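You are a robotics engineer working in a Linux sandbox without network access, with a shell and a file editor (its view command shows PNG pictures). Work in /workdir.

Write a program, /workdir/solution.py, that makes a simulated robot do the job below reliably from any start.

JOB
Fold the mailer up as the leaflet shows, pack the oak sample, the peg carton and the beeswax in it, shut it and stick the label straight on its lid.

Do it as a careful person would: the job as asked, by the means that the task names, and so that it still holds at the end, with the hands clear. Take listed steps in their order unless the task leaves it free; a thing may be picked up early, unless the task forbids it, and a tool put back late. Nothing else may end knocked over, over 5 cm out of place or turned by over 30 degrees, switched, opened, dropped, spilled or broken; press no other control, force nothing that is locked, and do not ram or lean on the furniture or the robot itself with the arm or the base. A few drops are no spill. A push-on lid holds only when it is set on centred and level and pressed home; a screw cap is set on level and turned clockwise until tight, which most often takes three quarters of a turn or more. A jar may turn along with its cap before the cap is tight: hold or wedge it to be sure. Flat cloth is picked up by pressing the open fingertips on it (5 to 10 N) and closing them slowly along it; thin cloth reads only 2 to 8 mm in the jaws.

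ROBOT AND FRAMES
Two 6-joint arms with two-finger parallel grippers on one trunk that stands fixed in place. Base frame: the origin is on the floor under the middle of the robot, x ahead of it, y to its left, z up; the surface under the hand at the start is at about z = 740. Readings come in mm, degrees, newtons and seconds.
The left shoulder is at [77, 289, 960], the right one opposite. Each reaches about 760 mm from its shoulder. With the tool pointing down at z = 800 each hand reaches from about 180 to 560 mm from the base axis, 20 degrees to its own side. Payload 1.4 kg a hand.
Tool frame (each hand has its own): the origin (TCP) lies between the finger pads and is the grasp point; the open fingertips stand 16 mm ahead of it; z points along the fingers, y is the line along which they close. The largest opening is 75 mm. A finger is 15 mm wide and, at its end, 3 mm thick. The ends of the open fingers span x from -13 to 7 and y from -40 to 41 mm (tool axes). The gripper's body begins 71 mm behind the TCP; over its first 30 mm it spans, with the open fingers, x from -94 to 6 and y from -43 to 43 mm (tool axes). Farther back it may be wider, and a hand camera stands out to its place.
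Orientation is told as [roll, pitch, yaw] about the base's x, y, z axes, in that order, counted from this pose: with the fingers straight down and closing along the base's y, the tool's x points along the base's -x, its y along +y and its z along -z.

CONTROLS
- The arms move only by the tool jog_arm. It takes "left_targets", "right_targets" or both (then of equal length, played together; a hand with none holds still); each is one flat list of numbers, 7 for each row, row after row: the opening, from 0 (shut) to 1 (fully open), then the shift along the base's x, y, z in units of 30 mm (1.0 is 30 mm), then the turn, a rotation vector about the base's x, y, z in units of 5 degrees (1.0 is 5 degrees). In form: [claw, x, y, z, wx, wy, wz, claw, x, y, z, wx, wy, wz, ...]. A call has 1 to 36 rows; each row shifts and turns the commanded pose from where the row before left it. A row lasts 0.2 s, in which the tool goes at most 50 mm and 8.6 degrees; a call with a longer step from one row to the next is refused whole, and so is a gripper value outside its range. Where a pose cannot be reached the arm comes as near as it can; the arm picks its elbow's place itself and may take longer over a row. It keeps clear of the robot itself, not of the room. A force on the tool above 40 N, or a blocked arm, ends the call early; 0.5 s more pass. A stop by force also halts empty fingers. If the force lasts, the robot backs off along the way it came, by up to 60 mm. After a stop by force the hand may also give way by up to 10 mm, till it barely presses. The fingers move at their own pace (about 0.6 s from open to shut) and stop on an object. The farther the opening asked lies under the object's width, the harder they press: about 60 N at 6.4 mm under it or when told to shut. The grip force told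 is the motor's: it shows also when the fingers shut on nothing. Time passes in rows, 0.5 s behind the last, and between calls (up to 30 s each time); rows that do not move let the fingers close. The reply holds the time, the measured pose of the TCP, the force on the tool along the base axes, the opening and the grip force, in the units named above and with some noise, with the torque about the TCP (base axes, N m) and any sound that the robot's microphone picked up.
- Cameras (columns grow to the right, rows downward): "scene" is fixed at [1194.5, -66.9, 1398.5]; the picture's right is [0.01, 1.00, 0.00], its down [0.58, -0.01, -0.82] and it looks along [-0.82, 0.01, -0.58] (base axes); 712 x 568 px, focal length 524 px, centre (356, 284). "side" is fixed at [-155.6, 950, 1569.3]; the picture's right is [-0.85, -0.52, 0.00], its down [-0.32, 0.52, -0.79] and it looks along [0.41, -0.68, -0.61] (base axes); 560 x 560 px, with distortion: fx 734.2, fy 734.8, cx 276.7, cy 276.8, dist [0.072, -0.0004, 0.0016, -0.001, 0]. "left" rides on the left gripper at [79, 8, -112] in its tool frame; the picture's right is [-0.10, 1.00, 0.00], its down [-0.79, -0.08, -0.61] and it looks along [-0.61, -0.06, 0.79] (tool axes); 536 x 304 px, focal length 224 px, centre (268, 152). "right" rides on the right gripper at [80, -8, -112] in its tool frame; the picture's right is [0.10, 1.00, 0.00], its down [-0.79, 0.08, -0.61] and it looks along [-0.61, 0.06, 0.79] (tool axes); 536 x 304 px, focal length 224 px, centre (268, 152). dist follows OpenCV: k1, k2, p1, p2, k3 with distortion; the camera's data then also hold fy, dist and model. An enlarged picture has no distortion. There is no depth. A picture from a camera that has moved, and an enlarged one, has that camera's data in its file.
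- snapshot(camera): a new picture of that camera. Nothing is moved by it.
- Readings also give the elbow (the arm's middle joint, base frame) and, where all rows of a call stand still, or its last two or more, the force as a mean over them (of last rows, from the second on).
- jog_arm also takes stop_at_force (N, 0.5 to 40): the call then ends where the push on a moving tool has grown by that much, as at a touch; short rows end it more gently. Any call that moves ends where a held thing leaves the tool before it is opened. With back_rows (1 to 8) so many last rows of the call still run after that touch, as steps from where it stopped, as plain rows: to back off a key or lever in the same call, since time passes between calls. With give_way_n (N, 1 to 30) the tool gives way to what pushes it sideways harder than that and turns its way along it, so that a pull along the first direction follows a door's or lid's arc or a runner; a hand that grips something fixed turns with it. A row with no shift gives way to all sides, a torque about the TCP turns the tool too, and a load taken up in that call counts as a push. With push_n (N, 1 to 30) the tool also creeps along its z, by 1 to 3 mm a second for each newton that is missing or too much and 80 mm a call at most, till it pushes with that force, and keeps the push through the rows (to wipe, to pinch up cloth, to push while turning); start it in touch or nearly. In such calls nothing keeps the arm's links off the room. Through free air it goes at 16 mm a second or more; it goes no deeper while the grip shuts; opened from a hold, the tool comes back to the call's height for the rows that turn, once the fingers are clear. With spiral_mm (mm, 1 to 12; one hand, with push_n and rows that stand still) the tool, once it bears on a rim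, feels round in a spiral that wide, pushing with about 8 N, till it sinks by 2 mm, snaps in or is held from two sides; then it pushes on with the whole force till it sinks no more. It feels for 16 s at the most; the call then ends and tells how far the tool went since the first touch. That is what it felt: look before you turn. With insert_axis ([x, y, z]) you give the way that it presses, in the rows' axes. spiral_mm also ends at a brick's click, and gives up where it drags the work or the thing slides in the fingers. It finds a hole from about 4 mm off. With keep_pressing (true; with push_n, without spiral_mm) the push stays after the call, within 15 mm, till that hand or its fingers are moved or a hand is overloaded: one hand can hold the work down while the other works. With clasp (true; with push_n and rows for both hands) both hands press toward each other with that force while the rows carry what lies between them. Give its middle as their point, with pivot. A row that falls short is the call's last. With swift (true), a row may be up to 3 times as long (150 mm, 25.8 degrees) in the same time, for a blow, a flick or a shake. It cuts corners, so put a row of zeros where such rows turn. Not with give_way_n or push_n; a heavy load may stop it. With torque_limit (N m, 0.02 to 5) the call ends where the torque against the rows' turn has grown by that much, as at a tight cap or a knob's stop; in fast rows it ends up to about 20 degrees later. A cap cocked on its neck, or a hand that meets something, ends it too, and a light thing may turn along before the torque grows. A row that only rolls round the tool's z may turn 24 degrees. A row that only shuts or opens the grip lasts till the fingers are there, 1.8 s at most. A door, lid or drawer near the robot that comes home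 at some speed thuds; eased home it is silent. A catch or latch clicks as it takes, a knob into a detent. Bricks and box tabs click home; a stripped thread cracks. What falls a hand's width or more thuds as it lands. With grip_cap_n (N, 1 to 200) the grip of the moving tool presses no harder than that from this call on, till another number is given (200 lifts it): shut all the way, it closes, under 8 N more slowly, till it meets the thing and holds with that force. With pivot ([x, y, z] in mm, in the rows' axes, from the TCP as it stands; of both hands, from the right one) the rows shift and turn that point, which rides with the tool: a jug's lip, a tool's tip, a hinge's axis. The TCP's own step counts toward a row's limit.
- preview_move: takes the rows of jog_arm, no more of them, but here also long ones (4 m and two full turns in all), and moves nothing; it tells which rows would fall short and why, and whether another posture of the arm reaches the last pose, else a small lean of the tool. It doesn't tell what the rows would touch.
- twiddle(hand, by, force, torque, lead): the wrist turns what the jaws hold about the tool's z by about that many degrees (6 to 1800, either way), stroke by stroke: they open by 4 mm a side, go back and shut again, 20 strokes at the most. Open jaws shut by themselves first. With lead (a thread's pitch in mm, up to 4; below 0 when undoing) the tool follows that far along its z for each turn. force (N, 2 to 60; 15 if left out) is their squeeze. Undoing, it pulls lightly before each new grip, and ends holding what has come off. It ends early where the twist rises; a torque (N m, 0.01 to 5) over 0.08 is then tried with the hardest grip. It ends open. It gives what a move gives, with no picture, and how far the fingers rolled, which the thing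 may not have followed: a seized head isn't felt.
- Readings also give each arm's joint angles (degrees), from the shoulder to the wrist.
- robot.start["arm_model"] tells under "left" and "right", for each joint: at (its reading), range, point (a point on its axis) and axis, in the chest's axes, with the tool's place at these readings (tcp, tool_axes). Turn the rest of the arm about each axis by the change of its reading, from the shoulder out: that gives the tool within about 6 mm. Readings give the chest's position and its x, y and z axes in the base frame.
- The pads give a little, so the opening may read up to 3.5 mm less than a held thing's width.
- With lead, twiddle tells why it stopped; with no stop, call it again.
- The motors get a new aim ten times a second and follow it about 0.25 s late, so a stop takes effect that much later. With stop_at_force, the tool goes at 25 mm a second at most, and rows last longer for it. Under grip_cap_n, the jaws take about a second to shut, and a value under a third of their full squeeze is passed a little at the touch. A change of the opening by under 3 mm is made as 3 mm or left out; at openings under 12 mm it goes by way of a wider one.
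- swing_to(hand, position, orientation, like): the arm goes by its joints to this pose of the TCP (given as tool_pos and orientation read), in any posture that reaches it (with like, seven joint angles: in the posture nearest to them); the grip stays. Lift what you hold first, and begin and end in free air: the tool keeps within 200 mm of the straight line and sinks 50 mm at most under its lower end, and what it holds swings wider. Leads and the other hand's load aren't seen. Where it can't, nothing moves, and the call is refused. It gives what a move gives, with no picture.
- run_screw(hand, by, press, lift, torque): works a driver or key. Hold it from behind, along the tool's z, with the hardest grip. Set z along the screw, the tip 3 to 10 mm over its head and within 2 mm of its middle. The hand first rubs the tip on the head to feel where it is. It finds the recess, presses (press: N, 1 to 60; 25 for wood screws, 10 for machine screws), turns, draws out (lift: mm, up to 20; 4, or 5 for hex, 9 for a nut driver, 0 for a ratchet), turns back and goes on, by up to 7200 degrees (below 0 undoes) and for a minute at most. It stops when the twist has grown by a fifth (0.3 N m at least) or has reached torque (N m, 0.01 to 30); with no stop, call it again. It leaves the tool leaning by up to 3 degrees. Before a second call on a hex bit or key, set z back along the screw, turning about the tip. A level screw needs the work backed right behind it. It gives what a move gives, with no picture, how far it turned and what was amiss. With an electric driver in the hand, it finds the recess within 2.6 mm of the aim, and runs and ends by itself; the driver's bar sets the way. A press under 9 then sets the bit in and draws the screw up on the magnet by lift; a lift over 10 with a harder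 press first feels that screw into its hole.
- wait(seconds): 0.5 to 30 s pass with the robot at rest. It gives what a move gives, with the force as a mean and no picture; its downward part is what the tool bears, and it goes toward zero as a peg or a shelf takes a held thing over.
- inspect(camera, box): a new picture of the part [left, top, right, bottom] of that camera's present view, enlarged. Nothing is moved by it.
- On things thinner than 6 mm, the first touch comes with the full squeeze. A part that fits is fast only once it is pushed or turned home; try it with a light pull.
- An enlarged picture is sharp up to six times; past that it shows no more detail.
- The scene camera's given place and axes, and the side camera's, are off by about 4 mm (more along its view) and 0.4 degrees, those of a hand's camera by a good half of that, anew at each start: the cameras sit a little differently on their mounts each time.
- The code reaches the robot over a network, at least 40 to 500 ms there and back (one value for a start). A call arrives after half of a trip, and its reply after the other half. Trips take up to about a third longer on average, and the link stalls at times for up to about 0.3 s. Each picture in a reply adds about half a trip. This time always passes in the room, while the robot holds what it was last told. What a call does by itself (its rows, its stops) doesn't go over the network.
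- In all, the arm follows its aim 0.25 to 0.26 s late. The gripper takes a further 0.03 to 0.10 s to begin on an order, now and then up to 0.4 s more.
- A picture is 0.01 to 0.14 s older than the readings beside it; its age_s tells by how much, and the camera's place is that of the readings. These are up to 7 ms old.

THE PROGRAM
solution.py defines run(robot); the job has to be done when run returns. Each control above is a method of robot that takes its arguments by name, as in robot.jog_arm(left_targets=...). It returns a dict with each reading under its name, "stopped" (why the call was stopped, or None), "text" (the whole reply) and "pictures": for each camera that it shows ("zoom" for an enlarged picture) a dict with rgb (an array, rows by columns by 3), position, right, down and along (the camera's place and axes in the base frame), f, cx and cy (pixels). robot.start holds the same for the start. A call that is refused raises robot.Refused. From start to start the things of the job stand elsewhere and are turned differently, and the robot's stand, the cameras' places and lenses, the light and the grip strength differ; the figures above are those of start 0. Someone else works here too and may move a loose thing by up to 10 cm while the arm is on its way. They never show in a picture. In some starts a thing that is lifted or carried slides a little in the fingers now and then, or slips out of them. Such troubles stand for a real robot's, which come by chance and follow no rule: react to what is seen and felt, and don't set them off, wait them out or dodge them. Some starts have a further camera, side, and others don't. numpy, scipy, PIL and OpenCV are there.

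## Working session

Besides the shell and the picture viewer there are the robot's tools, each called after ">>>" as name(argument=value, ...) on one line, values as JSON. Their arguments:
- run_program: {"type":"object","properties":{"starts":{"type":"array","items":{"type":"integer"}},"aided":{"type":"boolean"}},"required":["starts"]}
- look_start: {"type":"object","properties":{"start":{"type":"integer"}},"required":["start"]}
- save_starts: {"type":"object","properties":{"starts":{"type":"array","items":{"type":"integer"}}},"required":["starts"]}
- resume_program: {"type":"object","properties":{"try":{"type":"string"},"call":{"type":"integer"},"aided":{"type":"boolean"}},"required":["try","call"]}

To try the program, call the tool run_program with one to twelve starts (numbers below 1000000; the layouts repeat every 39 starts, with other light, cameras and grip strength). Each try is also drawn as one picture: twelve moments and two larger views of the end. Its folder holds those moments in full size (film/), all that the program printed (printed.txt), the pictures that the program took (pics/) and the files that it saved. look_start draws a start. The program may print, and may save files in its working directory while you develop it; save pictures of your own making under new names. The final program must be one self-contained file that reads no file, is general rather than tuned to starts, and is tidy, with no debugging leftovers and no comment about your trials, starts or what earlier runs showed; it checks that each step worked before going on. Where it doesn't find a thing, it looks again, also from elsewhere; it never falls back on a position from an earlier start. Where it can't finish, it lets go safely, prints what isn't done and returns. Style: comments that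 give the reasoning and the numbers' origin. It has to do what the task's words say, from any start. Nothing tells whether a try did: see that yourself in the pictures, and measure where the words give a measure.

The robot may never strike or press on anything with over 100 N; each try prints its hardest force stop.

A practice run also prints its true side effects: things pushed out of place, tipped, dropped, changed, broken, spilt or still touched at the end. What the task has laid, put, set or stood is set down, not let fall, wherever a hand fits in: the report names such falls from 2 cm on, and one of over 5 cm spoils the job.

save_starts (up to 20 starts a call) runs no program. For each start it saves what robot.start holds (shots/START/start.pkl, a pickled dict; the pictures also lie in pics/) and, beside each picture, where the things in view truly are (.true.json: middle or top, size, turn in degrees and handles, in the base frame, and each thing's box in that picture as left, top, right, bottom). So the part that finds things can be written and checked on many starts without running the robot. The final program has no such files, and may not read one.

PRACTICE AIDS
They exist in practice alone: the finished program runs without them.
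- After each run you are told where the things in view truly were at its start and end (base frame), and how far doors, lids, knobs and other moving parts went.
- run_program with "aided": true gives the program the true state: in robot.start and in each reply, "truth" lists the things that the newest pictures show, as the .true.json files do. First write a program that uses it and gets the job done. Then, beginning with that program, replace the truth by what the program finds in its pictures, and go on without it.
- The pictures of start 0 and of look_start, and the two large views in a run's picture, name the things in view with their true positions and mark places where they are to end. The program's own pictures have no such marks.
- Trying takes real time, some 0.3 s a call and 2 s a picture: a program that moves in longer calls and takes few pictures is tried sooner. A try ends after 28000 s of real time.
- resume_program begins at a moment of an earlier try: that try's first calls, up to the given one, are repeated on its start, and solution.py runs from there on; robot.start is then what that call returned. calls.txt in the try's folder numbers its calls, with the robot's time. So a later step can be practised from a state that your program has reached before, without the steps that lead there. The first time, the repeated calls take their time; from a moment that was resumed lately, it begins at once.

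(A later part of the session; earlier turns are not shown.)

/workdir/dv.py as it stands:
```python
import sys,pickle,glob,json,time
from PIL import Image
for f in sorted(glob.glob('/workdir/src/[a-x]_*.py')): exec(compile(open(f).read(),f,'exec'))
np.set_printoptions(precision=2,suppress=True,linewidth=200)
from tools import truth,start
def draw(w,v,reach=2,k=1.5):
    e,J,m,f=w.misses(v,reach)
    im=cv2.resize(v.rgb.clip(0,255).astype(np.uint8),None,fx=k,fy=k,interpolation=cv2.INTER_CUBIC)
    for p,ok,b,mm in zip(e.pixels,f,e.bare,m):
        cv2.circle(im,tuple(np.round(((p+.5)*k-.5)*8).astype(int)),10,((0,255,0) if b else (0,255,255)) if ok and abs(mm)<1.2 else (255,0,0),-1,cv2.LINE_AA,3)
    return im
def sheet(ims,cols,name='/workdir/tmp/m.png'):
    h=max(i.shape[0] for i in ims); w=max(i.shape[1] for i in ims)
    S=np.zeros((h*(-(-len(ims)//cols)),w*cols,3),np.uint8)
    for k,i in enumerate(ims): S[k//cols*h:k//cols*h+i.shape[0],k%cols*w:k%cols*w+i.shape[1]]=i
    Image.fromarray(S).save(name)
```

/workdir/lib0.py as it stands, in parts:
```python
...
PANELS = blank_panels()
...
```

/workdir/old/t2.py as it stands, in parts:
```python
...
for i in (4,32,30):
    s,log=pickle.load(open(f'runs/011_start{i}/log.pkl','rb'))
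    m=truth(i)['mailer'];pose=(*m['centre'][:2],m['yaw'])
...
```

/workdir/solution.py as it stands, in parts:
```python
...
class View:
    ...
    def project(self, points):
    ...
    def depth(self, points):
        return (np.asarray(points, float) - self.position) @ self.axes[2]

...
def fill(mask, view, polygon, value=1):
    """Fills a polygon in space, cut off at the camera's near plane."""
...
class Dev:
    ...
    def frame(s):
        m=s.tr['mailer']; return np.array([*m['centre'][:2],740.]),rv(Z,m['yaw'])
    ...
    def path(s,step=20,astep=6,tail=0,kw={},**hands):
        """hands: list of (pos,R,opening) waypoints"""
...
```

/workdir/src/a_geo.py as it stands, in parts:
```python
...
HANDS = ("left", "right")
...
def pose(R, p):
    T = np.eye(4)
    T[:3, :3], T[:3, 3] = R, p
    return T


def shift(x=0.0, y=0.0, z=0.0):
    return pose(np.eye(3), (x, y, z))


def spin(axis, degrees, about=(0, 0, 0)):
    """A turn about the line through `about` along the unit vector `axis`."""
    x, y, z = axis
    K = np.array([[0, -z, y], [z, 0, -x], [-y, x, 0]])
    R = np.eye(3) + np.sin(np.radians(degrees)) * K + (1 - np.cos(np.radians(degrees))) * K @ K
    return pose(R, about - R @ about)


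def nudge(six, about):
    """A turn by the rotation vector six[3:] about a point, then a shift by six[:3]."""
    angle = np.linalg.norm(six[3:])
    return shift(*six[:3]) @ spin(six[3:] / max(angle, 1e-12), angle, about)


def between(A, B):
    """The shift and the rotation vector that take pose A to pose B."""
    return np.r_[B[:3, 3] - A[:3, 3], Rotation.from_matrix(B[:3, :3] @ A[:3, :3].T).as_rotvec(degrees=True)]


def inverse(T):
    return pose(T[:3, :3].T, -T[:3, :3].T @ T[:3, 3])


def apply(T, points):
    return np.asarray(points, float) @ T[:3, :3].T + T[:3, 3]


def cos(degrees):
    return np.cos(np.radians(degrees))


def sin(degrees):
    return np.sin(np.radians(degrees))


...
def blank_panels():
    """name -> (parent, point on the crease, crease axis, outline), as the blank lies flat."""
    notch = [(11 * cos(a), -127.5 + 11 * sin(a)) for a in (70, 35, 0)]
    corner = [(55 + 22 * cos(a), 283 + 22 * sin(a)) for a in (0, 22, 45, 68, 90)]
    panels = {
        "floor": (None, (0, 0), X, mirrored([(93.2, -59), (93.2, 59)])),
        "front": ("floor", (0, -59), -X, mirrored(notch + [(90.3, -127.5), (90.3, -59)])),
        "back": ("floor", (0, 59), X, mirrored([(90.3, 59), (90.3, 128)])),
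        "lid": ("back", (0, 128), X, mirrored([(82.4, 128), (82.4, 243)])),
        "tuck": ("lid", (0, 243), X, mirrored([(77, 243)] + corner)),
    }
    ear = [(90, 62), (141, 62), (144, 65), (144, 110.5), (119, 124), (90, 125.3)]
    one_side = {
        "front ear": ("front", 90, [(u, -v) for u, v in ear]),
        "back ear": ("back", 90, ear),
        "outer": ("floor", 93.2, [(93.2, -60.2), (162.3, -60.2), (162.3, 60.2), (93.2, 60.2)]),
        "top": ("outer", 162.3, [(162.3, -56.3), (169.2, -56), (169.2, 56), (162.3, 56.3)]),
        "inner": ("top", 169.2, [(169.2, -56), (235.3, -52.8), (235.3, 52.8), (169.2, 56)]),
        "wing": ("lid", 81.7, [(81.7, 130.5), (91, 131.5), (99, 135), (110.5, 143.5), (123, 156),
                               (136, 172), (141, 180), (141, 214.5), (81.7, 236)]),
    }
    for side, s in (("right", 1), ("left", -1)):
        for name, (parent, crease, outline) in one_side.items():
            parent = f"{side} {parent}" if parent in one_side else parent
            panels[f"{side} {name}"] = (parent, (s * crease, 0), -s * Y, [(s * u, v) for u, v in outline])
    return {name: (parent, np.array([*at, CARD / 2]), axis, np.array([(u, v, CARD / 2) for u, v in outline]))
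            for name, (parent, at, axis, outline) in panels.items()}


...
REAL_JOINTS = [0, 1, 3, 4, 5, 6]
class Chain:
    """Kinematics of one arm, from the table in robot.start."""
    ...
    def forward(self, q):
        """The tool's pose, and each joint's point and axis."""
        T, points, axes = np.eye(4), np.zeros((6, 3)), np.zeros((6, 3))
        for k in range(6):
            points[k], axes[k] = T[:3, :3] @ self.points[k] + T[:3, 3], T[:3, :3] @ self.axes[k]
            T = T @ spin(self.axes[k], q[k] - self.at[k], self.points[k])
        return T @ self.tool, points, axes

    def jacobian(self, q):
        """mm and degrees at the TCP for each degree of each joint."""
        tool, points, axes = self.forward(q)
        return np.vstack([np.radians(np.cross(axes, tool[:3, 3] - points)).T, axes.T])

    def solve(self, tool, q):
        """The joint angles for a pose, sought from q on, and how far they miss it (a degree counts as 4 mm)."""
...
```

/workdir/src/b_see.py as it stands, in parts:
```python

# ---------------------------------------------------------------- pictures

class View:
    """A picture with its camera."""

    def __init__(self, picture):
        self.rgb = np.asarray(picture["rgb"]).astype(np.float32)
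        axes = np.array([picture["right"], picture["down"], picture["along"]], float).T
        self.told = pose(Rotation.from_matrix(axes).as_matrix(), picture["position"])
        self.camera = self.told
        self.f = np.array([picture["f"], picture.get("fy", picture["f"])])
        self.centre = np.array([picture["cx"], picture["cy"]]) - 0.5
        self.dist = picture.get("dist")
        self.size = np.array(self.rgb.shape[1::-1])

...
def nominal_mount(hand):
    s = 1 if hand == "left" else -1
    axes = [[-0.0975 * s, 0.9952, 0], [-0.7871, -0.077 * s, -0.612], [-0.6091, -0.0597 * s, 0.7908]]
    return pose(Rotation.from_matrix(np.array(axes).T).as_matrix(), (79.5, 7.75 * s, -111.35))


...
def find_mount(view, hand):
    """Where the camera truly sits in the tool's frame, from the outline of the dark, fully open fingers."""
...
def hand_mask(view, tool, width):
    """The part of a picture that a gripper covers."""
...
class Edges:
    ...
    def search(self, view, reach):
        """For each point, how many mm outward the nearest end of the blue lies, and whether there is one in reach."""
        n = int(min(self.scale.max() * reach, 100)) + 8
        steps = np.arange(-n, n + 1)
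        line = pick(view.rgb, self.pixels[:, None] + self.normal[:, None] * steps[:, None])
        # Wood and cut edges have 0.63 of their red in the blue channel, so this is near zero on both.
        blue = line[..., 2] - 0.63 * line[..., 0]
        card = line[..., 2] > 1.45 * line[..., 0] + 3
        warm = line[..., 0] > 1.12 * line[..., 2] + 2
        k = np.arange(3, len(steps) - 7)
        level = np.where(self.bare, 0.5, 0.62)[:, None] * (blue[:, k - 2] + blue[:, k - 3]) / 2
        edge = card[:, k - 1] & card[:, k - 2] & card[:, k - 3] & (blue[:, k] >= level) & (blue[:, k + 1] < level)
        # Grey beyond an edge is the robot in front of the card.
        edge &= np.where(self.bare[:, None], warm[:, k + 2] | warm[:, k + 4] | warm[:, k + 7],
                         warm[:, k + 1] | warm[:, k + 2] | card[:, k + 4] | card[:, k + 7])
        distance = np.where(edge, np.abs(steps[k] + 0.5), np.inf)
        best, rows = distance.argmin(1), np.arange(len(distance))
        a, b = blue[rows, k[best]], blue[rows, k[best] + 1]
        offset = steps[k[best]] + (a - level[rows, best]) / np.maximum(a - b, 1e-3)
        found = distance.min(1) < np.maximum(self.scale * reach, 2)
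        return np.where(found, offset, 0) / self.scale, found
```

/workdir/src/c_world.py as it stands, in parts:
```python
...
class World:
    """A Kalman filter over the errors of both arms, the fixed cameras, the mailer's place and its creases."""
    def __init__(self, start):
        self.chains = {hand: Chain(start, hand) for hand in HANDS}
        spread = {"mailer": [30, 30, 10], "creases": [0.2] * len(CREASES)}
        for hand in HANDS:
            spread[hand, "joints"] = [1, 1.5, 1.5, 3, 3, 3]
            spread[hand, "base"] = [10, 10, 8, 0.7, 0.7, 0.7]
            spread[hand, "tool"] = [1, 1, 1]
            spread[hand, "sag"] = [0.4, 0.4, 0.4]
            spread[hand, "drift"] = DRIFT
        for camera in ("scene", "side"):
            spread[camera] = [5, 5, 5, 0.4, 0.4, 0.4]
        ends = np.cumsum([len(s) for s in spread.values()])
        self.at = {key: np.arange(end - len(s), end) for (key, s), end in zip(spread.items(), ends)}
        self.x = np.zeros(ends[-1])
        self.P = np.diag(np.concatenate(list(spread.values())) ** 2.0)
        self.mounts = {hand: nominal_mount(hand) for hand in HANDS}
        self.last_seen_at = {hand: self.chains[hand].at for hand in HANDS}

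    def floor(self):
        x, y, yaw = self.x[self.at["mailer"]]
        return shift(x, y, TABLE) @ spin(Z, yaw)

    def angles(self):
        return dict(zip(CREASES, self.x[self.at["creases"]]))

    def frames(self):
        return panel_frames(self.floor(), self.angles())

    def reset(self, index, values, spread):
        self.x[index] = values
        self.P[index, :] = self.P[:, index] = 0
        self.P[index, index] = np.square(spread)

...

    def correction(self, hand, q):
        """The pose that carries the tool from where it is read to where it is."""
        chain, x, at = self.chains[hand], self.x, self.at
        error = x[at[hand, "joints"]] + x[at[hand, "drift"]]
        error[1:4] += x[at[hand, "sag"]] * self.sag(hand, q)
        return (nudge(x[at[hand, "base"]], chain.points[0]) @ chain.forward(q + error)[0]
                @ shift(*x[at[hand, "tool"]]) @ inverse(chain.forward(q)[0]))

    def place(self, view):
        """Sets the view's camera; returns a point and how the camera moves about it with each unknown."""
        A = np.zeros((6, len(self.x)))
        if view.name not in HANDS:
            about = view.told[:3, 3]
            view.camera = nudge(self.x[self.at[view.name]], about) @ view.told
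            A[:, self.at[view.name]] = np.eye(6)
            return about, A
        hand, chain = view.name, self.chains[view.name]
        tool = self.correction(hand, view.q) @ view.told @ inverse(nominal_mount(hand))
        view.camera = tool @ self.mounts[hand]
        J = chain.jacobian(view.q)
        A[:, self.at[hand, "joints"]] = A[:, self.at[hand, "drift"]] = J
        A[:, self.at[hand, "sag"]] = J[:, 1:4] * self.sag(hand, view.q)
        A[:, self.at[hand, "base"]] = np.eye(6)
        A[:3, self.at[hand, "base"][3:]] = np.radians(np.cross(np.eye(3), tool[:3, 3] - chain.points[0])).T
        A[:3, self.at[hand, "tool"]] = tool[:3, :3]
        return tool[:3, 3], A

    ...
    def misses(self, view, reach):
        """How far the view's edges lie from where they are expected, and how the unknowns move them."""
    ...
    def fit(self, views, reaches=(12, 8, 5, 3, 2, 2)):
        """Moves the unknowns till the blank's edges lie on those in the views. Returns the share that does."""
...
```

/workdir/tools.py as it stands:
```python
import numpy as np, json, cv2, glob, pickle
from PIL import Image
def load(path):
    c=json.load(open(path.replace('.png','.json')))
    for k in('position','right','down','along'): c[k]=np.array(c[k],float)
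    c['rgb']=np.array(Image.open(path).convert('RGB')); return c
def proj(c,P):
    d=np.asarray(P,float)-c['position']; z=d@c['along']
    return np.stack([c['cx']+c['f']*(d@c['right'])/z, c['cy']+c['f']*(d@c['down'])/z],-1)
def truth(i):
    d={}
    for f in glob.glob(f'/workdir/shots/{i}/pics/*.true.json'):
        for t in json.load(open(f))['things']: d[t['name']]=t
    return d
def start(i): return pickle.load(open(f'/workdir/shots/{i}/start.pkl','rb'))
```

View /workdir/tmp/m.png

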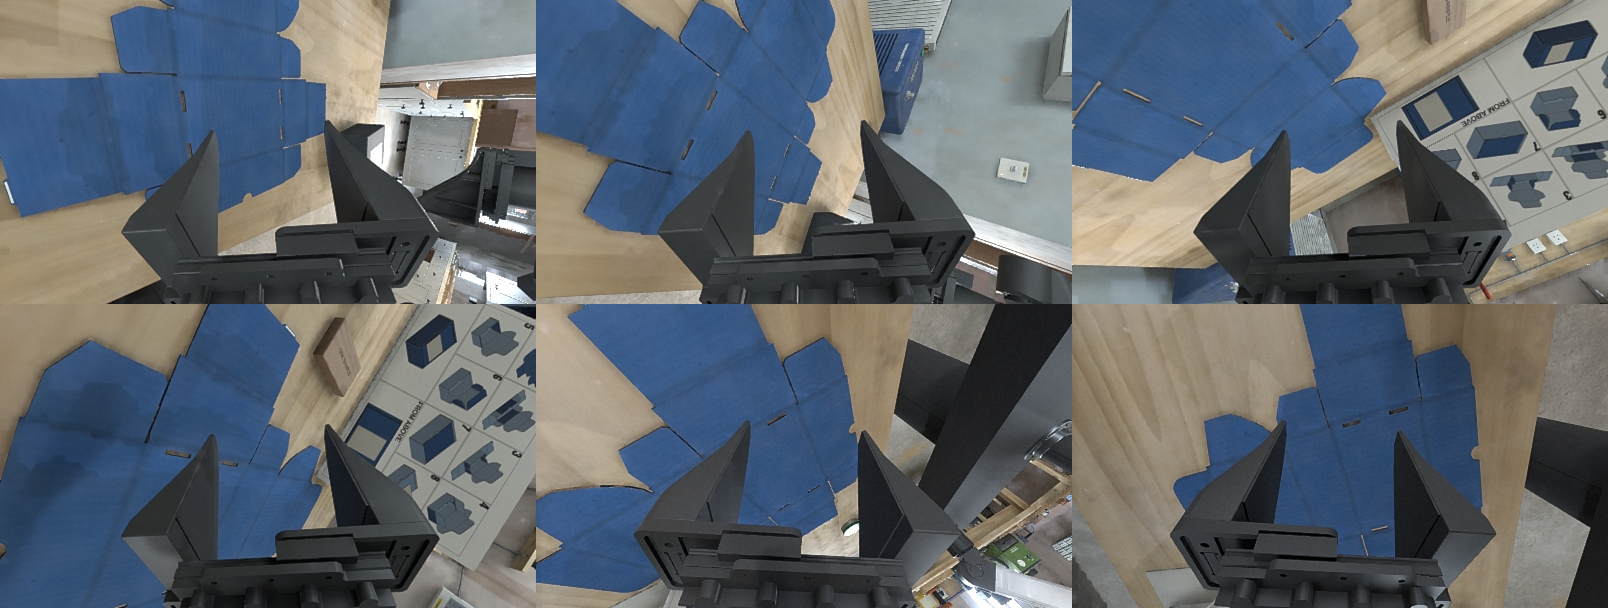

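```bash
cd /workdir && python3 - <<'EOF'
import re
s=open('src/b_see.py').read()
s=s.replace('''        self.rgb = np.asarray(picture["rgb"]).astype(np.float32)
''','''        self.rgb = balanced(np.asarray(picture["rgb"]).astype(np.float32))
''')
s=s.replace('''class View:''','''def balanced(rgb):
    """Takes out a camera's colour cast: the wooden table gets 0.68 of its red as blue, the card 2.2 times."""
    red, green, blue = rgb[::3, ::3].reshape(-1, 3).T + 1
    tints = []
    for ratio, kind in ((0.68, (red > 1.2 * blue) & (red > 70) & (green > 0.75 * red) & (green < 0.97 * red)),
                        (2.2, (blue > 1.65 * red) & (blue > 55) & (green > 1.25 * red))):
        if kind.mean() > 0.03:
            tints.append(np.median(blue[kind] / red[kind]) / ratio)
    tint = np.clip(np.mean(tints), 0.8, 1.25) if tints else 1.0
    return rgb * np.float32([tint ** 0.5, 1, tint ** -0.5])


class View:''')
s=s.replace('''        # Wood and cut edges have 0.63 of their red in the blue channel, so this is near zero on both.
        blue = line[..., 2] - 0.63 * line[..., 0]''','''        # Wood and cut edges have 0.68 of their red as blue, so this is near zero on both.
        blue = line[..., 2] - 0.68 * line[..., 0]''')
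s=s.replace("edge = card[:, k - 1] & card[:, k - 2] & card[:, k - 3] & (blue","edge = card[:, k - 2] & card[:, k - 3] & (blue")
open('src/b_see.py','w').write(s)
s=open('src/c_world.py').read()
s=s.replace('''            spread[hand, "sag"] = [0.4, 0.4, 0.4]
''','''            spread[hand, "sag"] = [0.15, 0.15, 0.2]
            spread[hand, "play"] = [0.08, 0.04, 0.04, 0.15, 0.15, 0.15]
''')
s=s.replace('''        self.mounts =''','''        for hand in HANDS:
            self.x[self.at[hand, "sag"]] = (0.27, 0.1, 0.35)
        self.mounts =''')
s=s.replace("def correction(self, hand, q):","def correction(self, hand, q, way):")
s=s.replace('''x[at[hand, "drift"]]
''','''x[at[hand, "drift"]] + x[at[hand, "play"]] * way
''')
s=s.replace("self.correction(hand, view.q)","self.correction(hand, view.q, view.way)")
s=s.replace('''        A[:, self.at[hand, "base"]] = np.eye(6)
''','''        A[:, self.at[hand, "play"]] = J * view.way
        A[:, self.at[hand, "base"]] = np.eye(6)
''')
open('src/c_world.py','w').write(s)
EOF
cat > t1.py <<'EOF'
from dv import *
import collections
RES=collections.defaultdict(list)
for i in (32,30,4):
    s,log=pickle.load(open(f'runs/011_start{i}/log.pkl','rb'))
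    w=World(s); m=truth(i)['mailer']; w.reset(w.at['mailer'],[*m['centre'][:2],m['yaw']],[1,1,.5]); ims=[]; inn=[]
    def mk(pic,h):
        v=View(pic); v.name=h; v.q=w.chains[h].solve(v.told@inverse(nominal_mount(h)),w.chains[h].at)[0]
        v.camera=w.mounts[h]; v.hidden=hand_mask(v,np.eye(4),75); v.way=np.zeros(6); return v
    for h in HANDS: w.mounts[h],ok=find_mount(View(s['pictures'][h]),h)
    prev={}
    for k,(h,pic,cmd) in enumerate([(h,s['pictures'][h],None) for h in HANDS]+[(r['hand'],r['pictures'][r['hand']],r['cmd']) for r in log]):
        v=mk(pic,h)
        if cmd is not None:
            qc=w.chains[h].solve(pose(cmd[1],cmd[0]),v.q)[0]; v.way=np.clip((qc-v.q)/[.3,1,.8,.6,.6,.4],-1,1)
        w.place(v); T0=v.camera@inverse(w.mounts[h]); t=time.time()
        g=w.fit([v],(30,30,20,20,12,8,5,3,2,2) if k<2 else (20,12,8,5,3,2,2))
        d=between(T0,v.camera@inverse(w.mounts[h]))
        if g[0]<.6*g[1]: print(i,k,g,v.q)
        if 6<k<16 or k>20: inn.append(d)
        e,J,mm,f=w.misses(v,3); fr=w.frames()
        flat=apply(inverse(w.floor()),e.points)
        for p,a,ok,sc in zip(flat,mm,f&e.bare,e.scale):
            if ok and sc>.7:
                j=np.argmin(np.linalg.norm(EDGE_POINT[:,:2]-p[:2],axis=1)); RES[j].append(a)
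    print(i,'rms innov',np.sqrt(np.mean(np.square(inn),0)))
    for h in HANDS: print([ (k,w.x[w.at[h,k]]) for k in('sag','play')])
S=collections.defaultdict(list)
for j,r in RES.items():
    name=list(PANELS)[EDGE_PANEL[j]].replace('left ','').replace('right ',''); p=EDGE_POINT[j]
    S[name,round(abs(p[0])/12)*12,round(p[1]/12)*12,round(abs(EDGE_NORMAL[j][0]),1),round(EDGE_NORMAL[j][1],1)]+=r
print('; '.join(f'{k[0]} {k[1]},{k[2]} n{k[3]},{k[4]}: {np.median(r):.1f}' for k,r in sorted(S.items()) if len(r)>12 and abs(np.median(r))>.35))
print(np.median(np.concatenate(list(S.values()))))
EOF
python3 t1.py
```

```text
32 rms innov [0.9  0.78 0.64 0.19 0.19 0.26]
[('sag', array([0.32, 0.11, 0.5 ])), ('play', array([-0.14, -0.02, -0.  , -0.05, -0.03, -0.1 ]))]
[('sag', array([0.3 , 0.09, 0.43])), ('play', array([-0.11, -0.04, -0.01,  0.05,  0.  , -0.07]))]
30 2 (np.int64(49), 94) [ 54.97  40.53  78.3   77.58  98.9  -39.37]
30 26 (np.int64(2), 164) [ 56.66  63.35  37.3   72.98  86.25 -25.15]
30 27 (np.int64(16), 105) [ 56.72  60.57  46.15  71.57  86.29 -24.77]
30 rms innov [0.76 0.69 0.39 0.16 0.15 0.19]
[('sag', array([0.28, 0.13, 0.43])), ('play', array([-0.13, -0.02,  0.01, -0.03, -0.02, -0.09]))]
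[('sag', array([0.27, 0.11, 0.38])), ('play', array([-0.17, -0.04,  0.01, -0.06, -0.08, -0.05]))]
4 10 (np.int64(1), 251) [46.19 69.21 21.9  88.   92.8  14.73]
4 11 (np.int64(0), 201) [ 51.55  51.44  60.27  70.76 135.71  20.66]
4 14 (np.int64(5), 223) [ 43.71  61.29  30.56  88.   111.54  15.02]
4 15 (np.int64(0), 209) [ 54.37  61.08  54.57  78.2  131.38  14.1 ]
4 rms innov [0.65 0.69 0.42 0.14 0.14 0.19]
[('sag', array([0.3 , 0.1 , 0.34])), ('play', array([-0.16, -0.  ,  0.  ,  0.01, -0.07, -0.09]))]
[('sag', array([0.21, 0.08, 0.44])), ('play', array([-0.12, -0.02, -0.  , -0.07,  0.01, -0.02]))]
back 96,120 n1.0,0.0: 0.7; back ear 144,60 n0.7,-0.7: -0.7; front ear 144,-108 n0.5,-0.9: -0.4; front ear 144,-60 n0.7,0.7: -0.7; inner 240,-36 n1.0,-0.0: 2.1; inner 240,-24 n1.0,-0.0: 1.3; inner 240,24 n1.0,0.0: 1.8; inner 240,36 n1.0,-0.0: 2.1; lid 84,240 n0.0,1.0: -0.5; outer 168,-60 n1.0,-0.0: 0.4; wing 84,240 n0.3,0.9: 0.5; wing 96,132 n0.6,-0.8: 0.4; wing 108,144 n0.6,-0.8: 0.7; wing 108,144 n0.7,-0.7: 1.1; wing 120,144 n0.7,-0.7: 1.2; wing 120,156 n0.7,-0.7: 1.3; wing 120,156 n0.8,-0.6: 1.1; wing 132,156 n0.8,-0.6: 1.1; wing 132,168 n0.8,-0.6: 0.8; wing 132,168 n0.8,-0.5: 0.5; wing 144,180 n0.8,-0.5: 0.4
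0.06969558482214919
```

```bash
cd /workdir && sed -i 's/if g\[0\]<.6\*g\[1\]: print(i,k,g,v.q)/if g[0]<.6*g[1]: print(i,k,g,v.q,d,pic.get("age_s")); BAD.append(draw(w,v,k=1))/; s/^RES=/BAD=[];RES=/' t1.py && echo "sheet(BAD,3)" >> t1.py && python3 t1.py | grep int64; grep -n "STOP\|short\|reach" runs/011_start4/printed.txt runs/011_start30/printed.txt | cut -c1-250
```

```text
30 2 (np.int64(49), 94) [ 54.97  40.53  78.3   77.58  98.9  -39.37] [ 8.76  4.02 -2.01  1.04  0.19  0.03] 0.038
30 26 (np.int64(2), 164) [ 56.66  63.35  37.3   72.98  86.25 -25.15] [-0.01  0.34  0.22  0.08  0.   -0.03] 0.032
30 27 (np.int64(16), 105) [ 56.72  60.57  46.15  71.57  86.29 -24.77] [-0.31 -0.12 -0.14 -0.04  0.07 -0.02] 0.026
4 10 (np.int64(1), 251) [46.19 69.21 21.9  88.   92.8  14.73] [ 0.33 -0.03  0.02 -0.03 -0.05  0.  ] 0.019
4 11 (np.int64(0), 201) [ 51.55  51.44  60.27  70.76 135.71  20.66] [ 0.04 -0.03 -0.02 -0.01  0.01 -0.01] 0.031
4 14 (np.int64(5), 223) [ 43.71  61.29  30.56  88.   111.54  15.02] [-0.27  0.12 -0.21  0.04  0.09 -0.01] 0.041
4 15 (np.int64(0), 209) [ 54.37  61.08  54.57  78.2  131.38  14.1 ] [ 0.07  0.02  0.07  0.   -0.02  0.  ] 0.017
runs/011_start4/printed.txt:1:   ['left hand out of reach, approached as far as the arm can: row 2 (row 2: joint 4 at its end (1 is at the shoulder); short by 4.0 mm and 3.0 degrees)']
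runs/011_start4/printed.txt:2:   ['left hand out of reach, approached as far as the arm can: row 17 (row 17: joint 6 at its end (1 is at the shoulder); short by 2.0 mm and 8.0 degrees)']
runs/011_start4/printed.txt:3:   ['left hand out of reach, approached as far as the arm can: row 1 (row 1: joint 6 at its end (1 is at the shoulder); short by 1.0 mm and 7.0 degrees)']
runs/011_start4/printed.txt:4:   ['left hand out of reach, approached as far as the arm can: row 13 (row 13: joint 4 at its end (1 is at the shoulder); short by 2.0 mm and 3.0 degrees)']
runs/011_start4/printed.txt:5:   ['right hand out of reach, approached as far as the arm can: row 6 (row 6: joint 4 at its end (1 is at the shoulder); short by 8.0 mm and 8.0 degrees)']
runs/011_start4/printed.txt:6:   ['right hand out of reach, approached as far as the arm can: row 15 (row 15: joint 3, 4, 6 at its end (1 is at the shoulder); short by 6.0 mm and 5.0 degrees)']
runs/011_start4/printed.txt:7:   ['right hand out of reach, approached as far as the arm can: row 12 (row 12: joint 4 at its end (1 is at the shoulder); short by 10.0 mm and 8.0 degrees)']
runs/011_start4/printed.txt:8:   ['right hand out of reach, approached as far as the arm can: row 5 (row 5: joint 6 at its end (1 is at the shoulder); short by 5.0 mm and 5.0 degrees)']
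runs/011_start4/printed.txt:9:   ['right hand out of reach, approached as far as the arm can: row 2 (row 2: joint 3 at its end (1 is at the shoulder); short by 11.0 mm and 6.0 degrees)']
runs/011_start30/printed.txt:1:   ["right hand out of reach, approached as far as the arm can: row 1 (row 1: the arm can't take that pose from this posture; short by 19.0 mm and 1.0 degrees)"]
```

View /workdir/tmp/m.png

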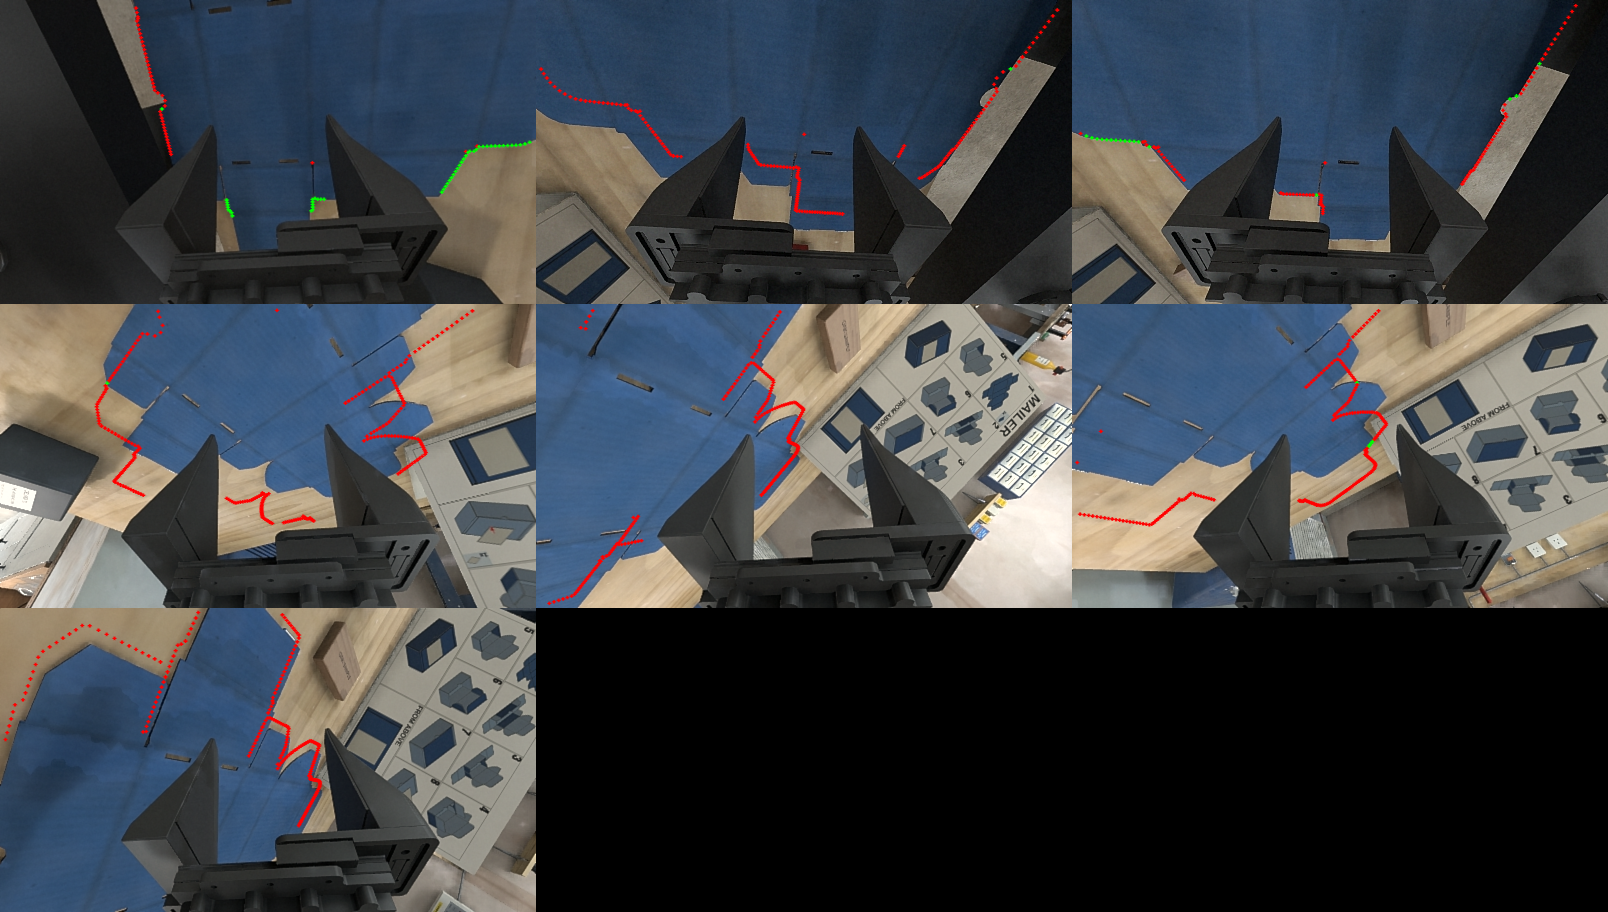

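```bash
cd /workdir && python3 - <<'EOF'
s=open('src/a_geo.py').read()
s=s.replace('''(91, 131.5), (99, 135), (110.5, 143.5), (123, 156),
                               (136, 172), (141, 180)''','''(91, 131.4), (99.3, 134.6), (111.2, 142.7), (124, 155.2),
                               (136.6, 171.6), (141, 179.4)''')
open('src/a_geo.py','w').write(s)
s=open('src/c_world.py').read()
s=s.replace('''[0.08, 0.04, 0.04, 0.15, 0.15, 0.15]''','''[0.04, 0.03, 0.03, 0.07, 0.07, 0.07]''')
s=s.replace('''(0.27, 0.1, 0.35)
''','''(0.28, 0.1, 0.42)
            self.x[self.at[hand, "play"]] = (-0.14, -0.02, 0, -0.03, -0.04, -0.08)
''')
open('src/c_world.py','w').write(s)
EOF
cat > src/d_move.py <<'EOF'


# ---------------------------------------------------------------- moving

OPEN = 75.0
ROW = 0.2
# Degrees that each joint gives for a newton metre.
GIVE = np.array([0.72, 0.72, 0.72, 5.7, 5.7, 5.7])


class Aim:
    """Where a hand is to be: its true pose, its opening, and the force that it is to put on the tool point `at`."""

    def __init__(self, tool, width, force=(0, 0, 0), at=(0, 0, 16)):
        self.tool, self.width, self.force, self.at = tool, width, np.array(force, float), np.array(at, float)

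    def moved(self, T):
        return Aim(T @ self.tool, self.width, T[:3, :3] @ self.force, self.at)

    def but(self, width=None, force=None):
        return Aim(self.tool, self.width if width is None else width, self.force if force is None else force, self.at)

    def toward(self, other, share):
        tool = nudge(between(self.tool, other.tool) * share, self.tool[:3, 3]) @ self.tool
        return Aim(tool, other.width, self.force + (other.force - self.force) * share, other.at)


def aim(point, camera, lean=(0, 0), width=0.0, force=(0, 0, 0), at=(0, 0, 16)):
    """The hand with its point `at` on `point`, fingers down, the camera's side toward the bearing `camera`,
    and its top leant toward +u and then toward +v by `lean`."""
    turn = spin(-X, lean[1]) @ spin(Y, lean[0]) @ spin(Z, camera) @ spin(X, 180)
    return Aim(shift(*point) @ turn @ shift(*-np.array(at, float)), width, force, at)


class Arm:
    """Turns aims into rows. The joints stick till the command leads them by a certain angle, which is learnt."""

    def __init__(self, world, hand, start):
        self.world, self.hand, self.chain = world, hand, world.chains[hand]
        self.lead = np.outer([-1, 1], [0.3, 1.0, 0.8, 0.6, 0.6, 0.4])
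        self.way = np.zeros(6)
        self.read(start)
        self.command, self.aim, self.aim_q = self.told, Aim(self.tool(), OPEN), self.q

    def read(self, reply):
        turn = Rotation.from_euler("xyz", reply[self.hand + "_orientation"], degrees=True).as_matrix()
        self.told = pose(turn @ np.diag([-1.0, 1, -1]), reply[self.hand + "_tool_pos"])
        self.q = self.chain.solve(self.told, np.array(reply[self.hand + "_joint angles"])[REAL_JOINTS])[0]
        self.width = reply[self.hand + "_width"]
        self.force = np.array(reply[self.hand + "_contact_force"])

    def tool(self):
        return self.world.correction(self.hand, self.q, self.way) @ self.told

    def torques(self, q, goal):
        wrench = np.r_[goal.force, np.cross(goal.tool[:3, :3] @ goal.at, goal.force) * np.radians(1)]
        return wrench @ self.chain.jacobian(q) / np.radians(1) / 1000

    def row(self, goal):
        q = self.aim_q
        for _ in range(2):
            q = self.chain.solve(inverse(self.world.correction(self.hand, q, self.way)) @ goal.tool, q)[0]
        told = inverse(self.world.correction(self.hand, q, self.way)) @ goal.tool
        load = GIVE * self.torques(q, goal)
        change = q - self.aim_q + 0.3 * (load - GIVE * self.torques(self.aim_q, self.aim))
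        self.way = np.clip(self.way + change / 0.1, -1, 1)
        lead = self.lead.mean(0) + (self.lead[1] - self.lead[0]) / 2 * self.way + load
        command = self.chain.forward(q + lead)[0] @ inverse(self.chain.forward(q)[0]) @ told
        step = between(self.command, command)
        self.command, self.aim, self.aim_q = command, goal, q
        n = int(max(np.linalg.norm(step[:3]) / 48, np.linalg.norm(step[3:]) / 8.3)) + 1
        return [[goal.width / OPEN, *(step[:3] / n / 30), *(step[3:] / n / 5)]] * n

    def learn(self):
        lead = self.chain.solve(self.command, self.q)[0] - self.q
        for side, moved in enumerate((self.way < -0.99, self.way > 0.99)):
            self.lead[side, moved] += 0.7 * np.clip(lead - self.lead[side], -0.8, 0.8)[moved]

    def restart(self):
        """Lets the next move set out from where the hand is, not from where it was to be."""
        self.aim, self.aim_q = Aim(self.tool(), self.aim.width), self.q


class Rig:
    """The robot, as told in the world's true frame."""

    def __init__(self, robot):
        self.robot = robot
        self.world = World(robot.start)
        self.arms = {hand: Arm(self.world, hand, robot.start) for hand in HANDS}
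        for hand in HANDS:
            self.world.mounts[hand] = find_mount(View(robot.start["pictures"][hand]), hand)[0]

    def call(self, tool, **arguments):
        return getattr(self.robot, tool)(**arguments)

    def play(self, paths, speed, rest=0, **options):
        """Takes each hand through its aims (the hands' n-th aims together) at `speed` mm a second."""
        rows = {hand: [] for hand in paths}
        for k in range(max(map(len, paths.values()))):
            legs = {hand: (self.arms[hand].aim, path[min(k, len(path) - 1)]) for hand, path in paths.items()}
            count = 1
            for begin, end in legs.values():
                change = between(begin.tool, end.tool)
                length = max(np.linalg.norm(change[:3]), np.linalg.norm(change[3:]) * 3,
                             np.linalg.norm(end.force - begin.force) * 2)
                count = max(count, length / (speed * ROW), np.linalg.norm(change[3:]) / 7.5)
            count = int(np.ceil(count - 0.05))
            for i in range(count):
                for hand, (begin, end) in legs.items():
                    rows[hand] += self.arms[hand].row(begin.toward(end, (i + 1) / count))
                for made in rows.values():
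                    made += [[made[-1][0]] + [0] * 6] * (max(map(len, rows.values())) - len(made))
        for made in rows.values():
            made += [[made[-1][0]] + [0] * 6] * rest
        total = max(map(len, rows.values()))
        for first in range(0, total, 36):
            reply = self.call("jog_arm", **options, **{
                hand + "_targets": [float(x) for row in made[first:first + 36] for x in row] for hand, made in rows.items()})
            for arm in self.arms.values():
                arm.read(reply)
            if reply["stopped"] or "out of reach" in reply["text"]:
                self.trouble(reply)
        return reply

    def trouble(self, reply):
        print("TROUBLE", reply["stopped"], [l for l in reply["text"].split("\n") if "out of reach" in l])

    def go(self, speed=170, within=None, **paths):
        """Through free air; with `within`, it corrects till the fingertips are so many mm from the last aims."""
        for _ in range(4):
            for hand in paths:
                self.arms[hand].restart()
            self.play(paths, speed, rest=1 if within else 0)
            for hand in paths:
                self.arms[hand].learn()
            paths = {hand: path[-1:] for hand, path in paths.items() if within and np.linalg.norm(
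                apply(self.arms[hand].tool(), path[-1].at) - apply(path[-1].tool, path[-1].at)) > within}
            if not paths:
                break

    def push(self, speed=50, rest=0, **paths):
        """In touch with something: the lag tells nothing about the joints' friction then."""
        return self.play(paths, speed, rest)

    def view(self, name, picture=None):
        view = View(picture or self.call("snapshot", camera=name)["pictures"][name])
        view.name = name
        if name in HANDS:
            view.q, view.way = self.arms[name].q, self.arms[name].way
        self.world.place(view)
        view.hidden = np.maximum(*(hand_mask(view, arm.tool(), arm.width) for arm in self.arms.values()))
        return view

    def look(self, *names, **options):
        return self.world.fit([self.view(name) for name in names], **options)
EOF
cat > src/y_dev.py <<'EOF'


import pickle, os, copy, time, traceback
np.set_printoptions(precision=1, suppress=True, linewidth=200)
class Dev(Rig):
    def __init__(s, robot):
        s.n = 0; s.tr = {}; s.log = []; s.fits = []; s.out = open('log.txt', 'a'); s.clock = 0
        s.upd(robot.start); s.cams = {k: View(v) for k, v in robot.start['pictures'].items() if k not in HANDS}
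        super().__init__(robot)
        fit = s.world.fit
    def upd(s, r):
        for t in r.get('truth', []): s.tr[t['name']] = t
        if 'truth' in r: s.fresh = [t['name'] for t in r['truth']]
        s.clock = r.get('clock', s.clock)
    def call(s, tool, **a):
        r = super().call(tool, **a); s.n += 1; s.upd(r)
        if tool == 'jog_arm':
            s.log.append(dict(n=s.n, r={k: v for k, v in r.items() if k not in ('truth', 'pictures')}, **{h: (m.command, m.aim.tool, m.aim.force, m.way, m.lead.copy()) for h, m in s.arms.items()}))
            extra = [l for l in r['text'].split('\n') if not any(l.startswith(k) for k in ('clock', 'left_', 'right_', 'chest', 'left joints allow', 'right joints allow'))]
            if extra: s.say('  ', s.n, extra)
        return r
    def say(s, *a): print(*a, file=s.out, flush=True)
    def look(s, *names, **o):
        w = s.world; views = [s.view(n) for n in names]; x, P = w.x.copy(), w.P.copy()
        g = w.fit(views, **o)
        vs = []
        for v in views:
            v = copy.copy(v); v.rgb = v.rgb.clip(0, 255).astype(np.uint8); vs.append(v.__dict__)
        s.fits.append(dict(n=s.n, views=vs, x0=x, P0=P, x=w.x.copy(), mounts=w.mounts, truth={k: s.tr[k] for k in getattr(s, 'fresh', [])}))
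        s.say(f'   look {s.n} {names} {g[0]}/{g[1]} mailer', w.x[w.at['mailer']], 'd', (w.x - x)[w.at['mailer']], ' '.join(f'{s.short(k)}={a:.0f}' for k, a in w.angles().items() if abs(a) > 2))
        return g
    def short(s, k): return ''.join(w[0] for w in k.split()) if ' ' in k else k[:2]
    def zoom(s, name, P, half):
        v = s.cams[name]; p = v.project(P); h = half * v.f[0] / v.depth(P)
        return s.call('inspect', camera=name, box=[int(p[0] - h), int(p[1] - h), int(p[0] + h), int(p[1] + h)])
    def show(s, tag, *hs):
        B = inverse(s.world.floor()); m = s.tr.get('mailer')
        out = f"{s.n} t={s.clock:.0f} {tag}:" + (f" M={m['centre']},{m['yaw']},{m['tilt']}" if m else '')
        for h in hs:
            a = s.arms[h]; p = apply(B @ a.tool(), a.aim.at)
            out += f" | {h[0]} at{p} err{p - apply(B @ a.aim.tool, a.aim.at)} F{B[:3,:3] @ a.force} w{a.width}"
        out += ' ' + ' '.join(s.short(n[7:]) + f"={s.tr[n]['now']:.0f}" for n in getattr(s, 'fresh', []) if abs(s.tr[n].get('now', 0)) >= 1)
        s.say(out)
    def save(s):
        pickle.dump(dict(start={k: v for k, v in s.robot.start.items() if k != 'pictures'}, log=s.log, fits=s.fits), open('log.pkl', 'wb'))
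def run(robot):
    d = Dev(robot)
    try: experiment(d)
    except Exception: print(traceback.format_exc())
    d.save()
def calibrate(d):
    w = d.world; m = d.tr['mailer']; w.reset(w.at['mailer'], [*m['centre'][:2], m['yaw']], [1, 1, .5])
    for h in HANDS: w.fit([d.view(h, d.robot.start['pictures'][h])], (30, 30, 20, 20, 12, 8, 5, 3, 2, 2))
    B = shift(*w.floor()[:3, 3]) @ spin(Z, -90)
    for (u, v, z), cam, lean in (((140, 20, 130), -80, (0, 0)), ((130, -30, 90), -40, (25, -12)), ((130, 60, 100), 0, (0, 10)), ((120, 0, 70), 0, (25, 0))):
        d.go(left=[aim((-u, v, z), -180 - cam, (-lean[0], lean[1]), OPEN).moved(B)], right=[aim((u, v, z), cam, lean, OPEN).moved(B)])
        d.show('cal', *HANDS)
        d.look('left', 'right', reaches=(20, 12, 8, 5, 3, 2, 2))
EOF
cat > src/z_exp.py <<'EOF'
def experiment(d):
    w = d.world; calibrate(d); d.say(os.getcwd())
    L, R = d.arms['left'], d.arms['right']
    hold = aim((-55, 15, 3), 180, (-25, 0), 0, at=(5, 0, 15.5)).moved(w.floor())
    lift = aim((50, -127.5, 0), 0, (0, -12), OPEN, at=(0, 37.5, 15.5)).moved(w.floor())
    U, V = w.floor()[:3, 0], w.floor()[:3, 1]
    d.go(left=[hold.moved(shift(z=10))], right=[lift.moved(shift(*(10 * Z - 5 * V)))], within=1); d.show('above', *HANDS)
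    d.look('left', 'right'); d.show('above', *HANDS)
    d.push(left=[hold, hold.but(force=-10 * Z)], right=[lift.moved(shift(*(- 5 * V))), lift.moved(shift(*(- 5 * V))).but(force=-2 * Z)]); d.show('down', *HANDS)
    d.look('left', 'right'); d.show('down', *HANDS)
    F = w.floor()
    edge = aim((50, -127.5, 0), 0, (0, -12), OPEN, (0, 5, -1), at=(0, 37.5, 15.5))
    d.push(right=[edge.moved(F)]); d.show('edge', *HANDS)
    d.look('right'); d.show('edge', *HANDS)
    def on(a, r=68.5, f=4): 
        return aim((50, -59 - r * cos(a), r * sin(a)), 0, (0, -12), OPEN, (0, f * cos(a), -f * sin(a)), at=(0, 37.5, 15.5)).moved(F)
    for a in (5, 15, 30, 45):
        d.push(right=[on(a)], speed=30); d.show(f'lift {a}', *HANDS)
        if a == 15: d.zoom('side', F[:3, 3], 200)
    def behind(a, r=45, lean=(25, -12)):
        return aim((60, -59 - r * cos(a) - 1.5 * sin(a), 1.5 + r * sin(a) - 1.5 * cos(a)), 0, lean, OPEN, at=(5, 37.5, 15.5)).moved(F)
    d.push(right=[behind(50, 55, (0, -12)), behind(75, 50), behind(90)]); d.show('90', *HANDS)
    d.zoom('side', F[:3, 3], 200)
    d.push(right=[behind(50, 55)]); d.show('released', *HANDS)
EOF
cat > mk.sh <<'EOF'
#!/bin/bash
# usage: mk.sh [experiment file] -> solution.py
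cd /workdir; cat src/[a-y]_*.py ${1:-src/z_exp.py} > solution.py; python3 -m py_compile solution.py
EOF
cat > fake.py <<'EOF'
"""Dry run: a kinematic stand-in for the robot, to catch errors and joint limits."""
import sys,os
from tools import start,truth
g={}; exec(compile(open('/workdir/solution.py').read(),'solution.py','exec'),g); globals().update(g)
class Fake:
    class Refused(Exception): pass
    def __init__(s,i):
        s.start=start(i); s.start['truth']=list(truth(i).values()); s.r=dict(s.start); s.ch={h:Chain(s.start,h) for h in HANDS}
        s.q={h:s.ch[h].at for h in HANDS}; s.t=0
        s.T={h:pose(Rotation.from_euler('xyz',s.r[h+'_orientation'],degrees=True).as_matrix()@np.diag([-1.,1,-1]),s.r[h+'_tool_pos']) for h in HANDS}
    def jog_arm(s,**k):
        txt='clock'
        for h in HANDS:
            if h+'_targets' not in k: continue
            rows=np.reshape(k[h+'_targets'],(-1,7)); assert len(rows)<=36; worst=(99,0)
            for r in rows:
                assert 0<=r[0]<=1 and np.linalg.norm(r[1:4])*30<=50 and np.linalg.norm(r[4:])*5<=8.6
                s.T[h]=nudge(np.r_[r[1:4]*30,r[4:]*5],s.T[h][:3,3])@s.T[h]
                s.q[h],m=s.ch[h].solve(s.T[h],s.q[h]); mg=np.abs(s.q[h][:,None]-s.ch[h].limits).min(1)-m
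                worst=min(worst,(mg.min(),mg.argmin()+1))
            if worst[0]<5: txt+=f'\n{h} LIMIT j{worst[1]} margin {worst[0]:.0f} {s.q[h]}'
            s.r[h+'_tool_pos']=s.T[h][:3,3]; s.r[h+'_orientation']=Rotation.from_matrix(s.T[h][:3,:3]@np.diag([-1.,1,-1])).as_euler('xyz',degrees=True)
            s.r[h+'_joint angles']=np.insert(s.q[h],2,0); s.r[h+'_width']=max(r[0]*75,0)
        s.t+=len(rows)*.2+.8
        return dict(s.r,text=txt,clock=s.t,stopped=None)
    def snapshot(s,camera): return dict(pictures={camera:s.start['pictures'][camera]})
    def inspect(s,camera,box): return dict(pictures={'zoom':s.start['pictures'][camera]})
World.fit=lambda s,*a,**k:(100,100)
Arm.learn=lambda s:s.lead.fill(0)
os.makedirs('/workdir/tmp/fake',exist_ok=True); os.chdir('/workdir/tmp/fake')
for i in sys.argv[1:]:
    open('log.txt','w').close(); t=time.time(); run(Fake(int(i))); L=open('log.txt').read().split('\n')
    print('start',i,'cpu',round(time.time()-t,1),[l for l in L if ' t=' in l][-1][:30])
    for k,l in enumerate(L):
        if 'LIMIT' in l: print(l[:150],'<',next((m.split(':')[0] for m in L[k:] if ' t=' in m),''))
EOF
./mk.sh && python3 fake.py 32 7
```

```text
start 32 cpu 0.4 28 t=22 released: M=[353.0, -7
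start 7 cpu 0.4 28 t=22 released: M=[366.0, -2
```

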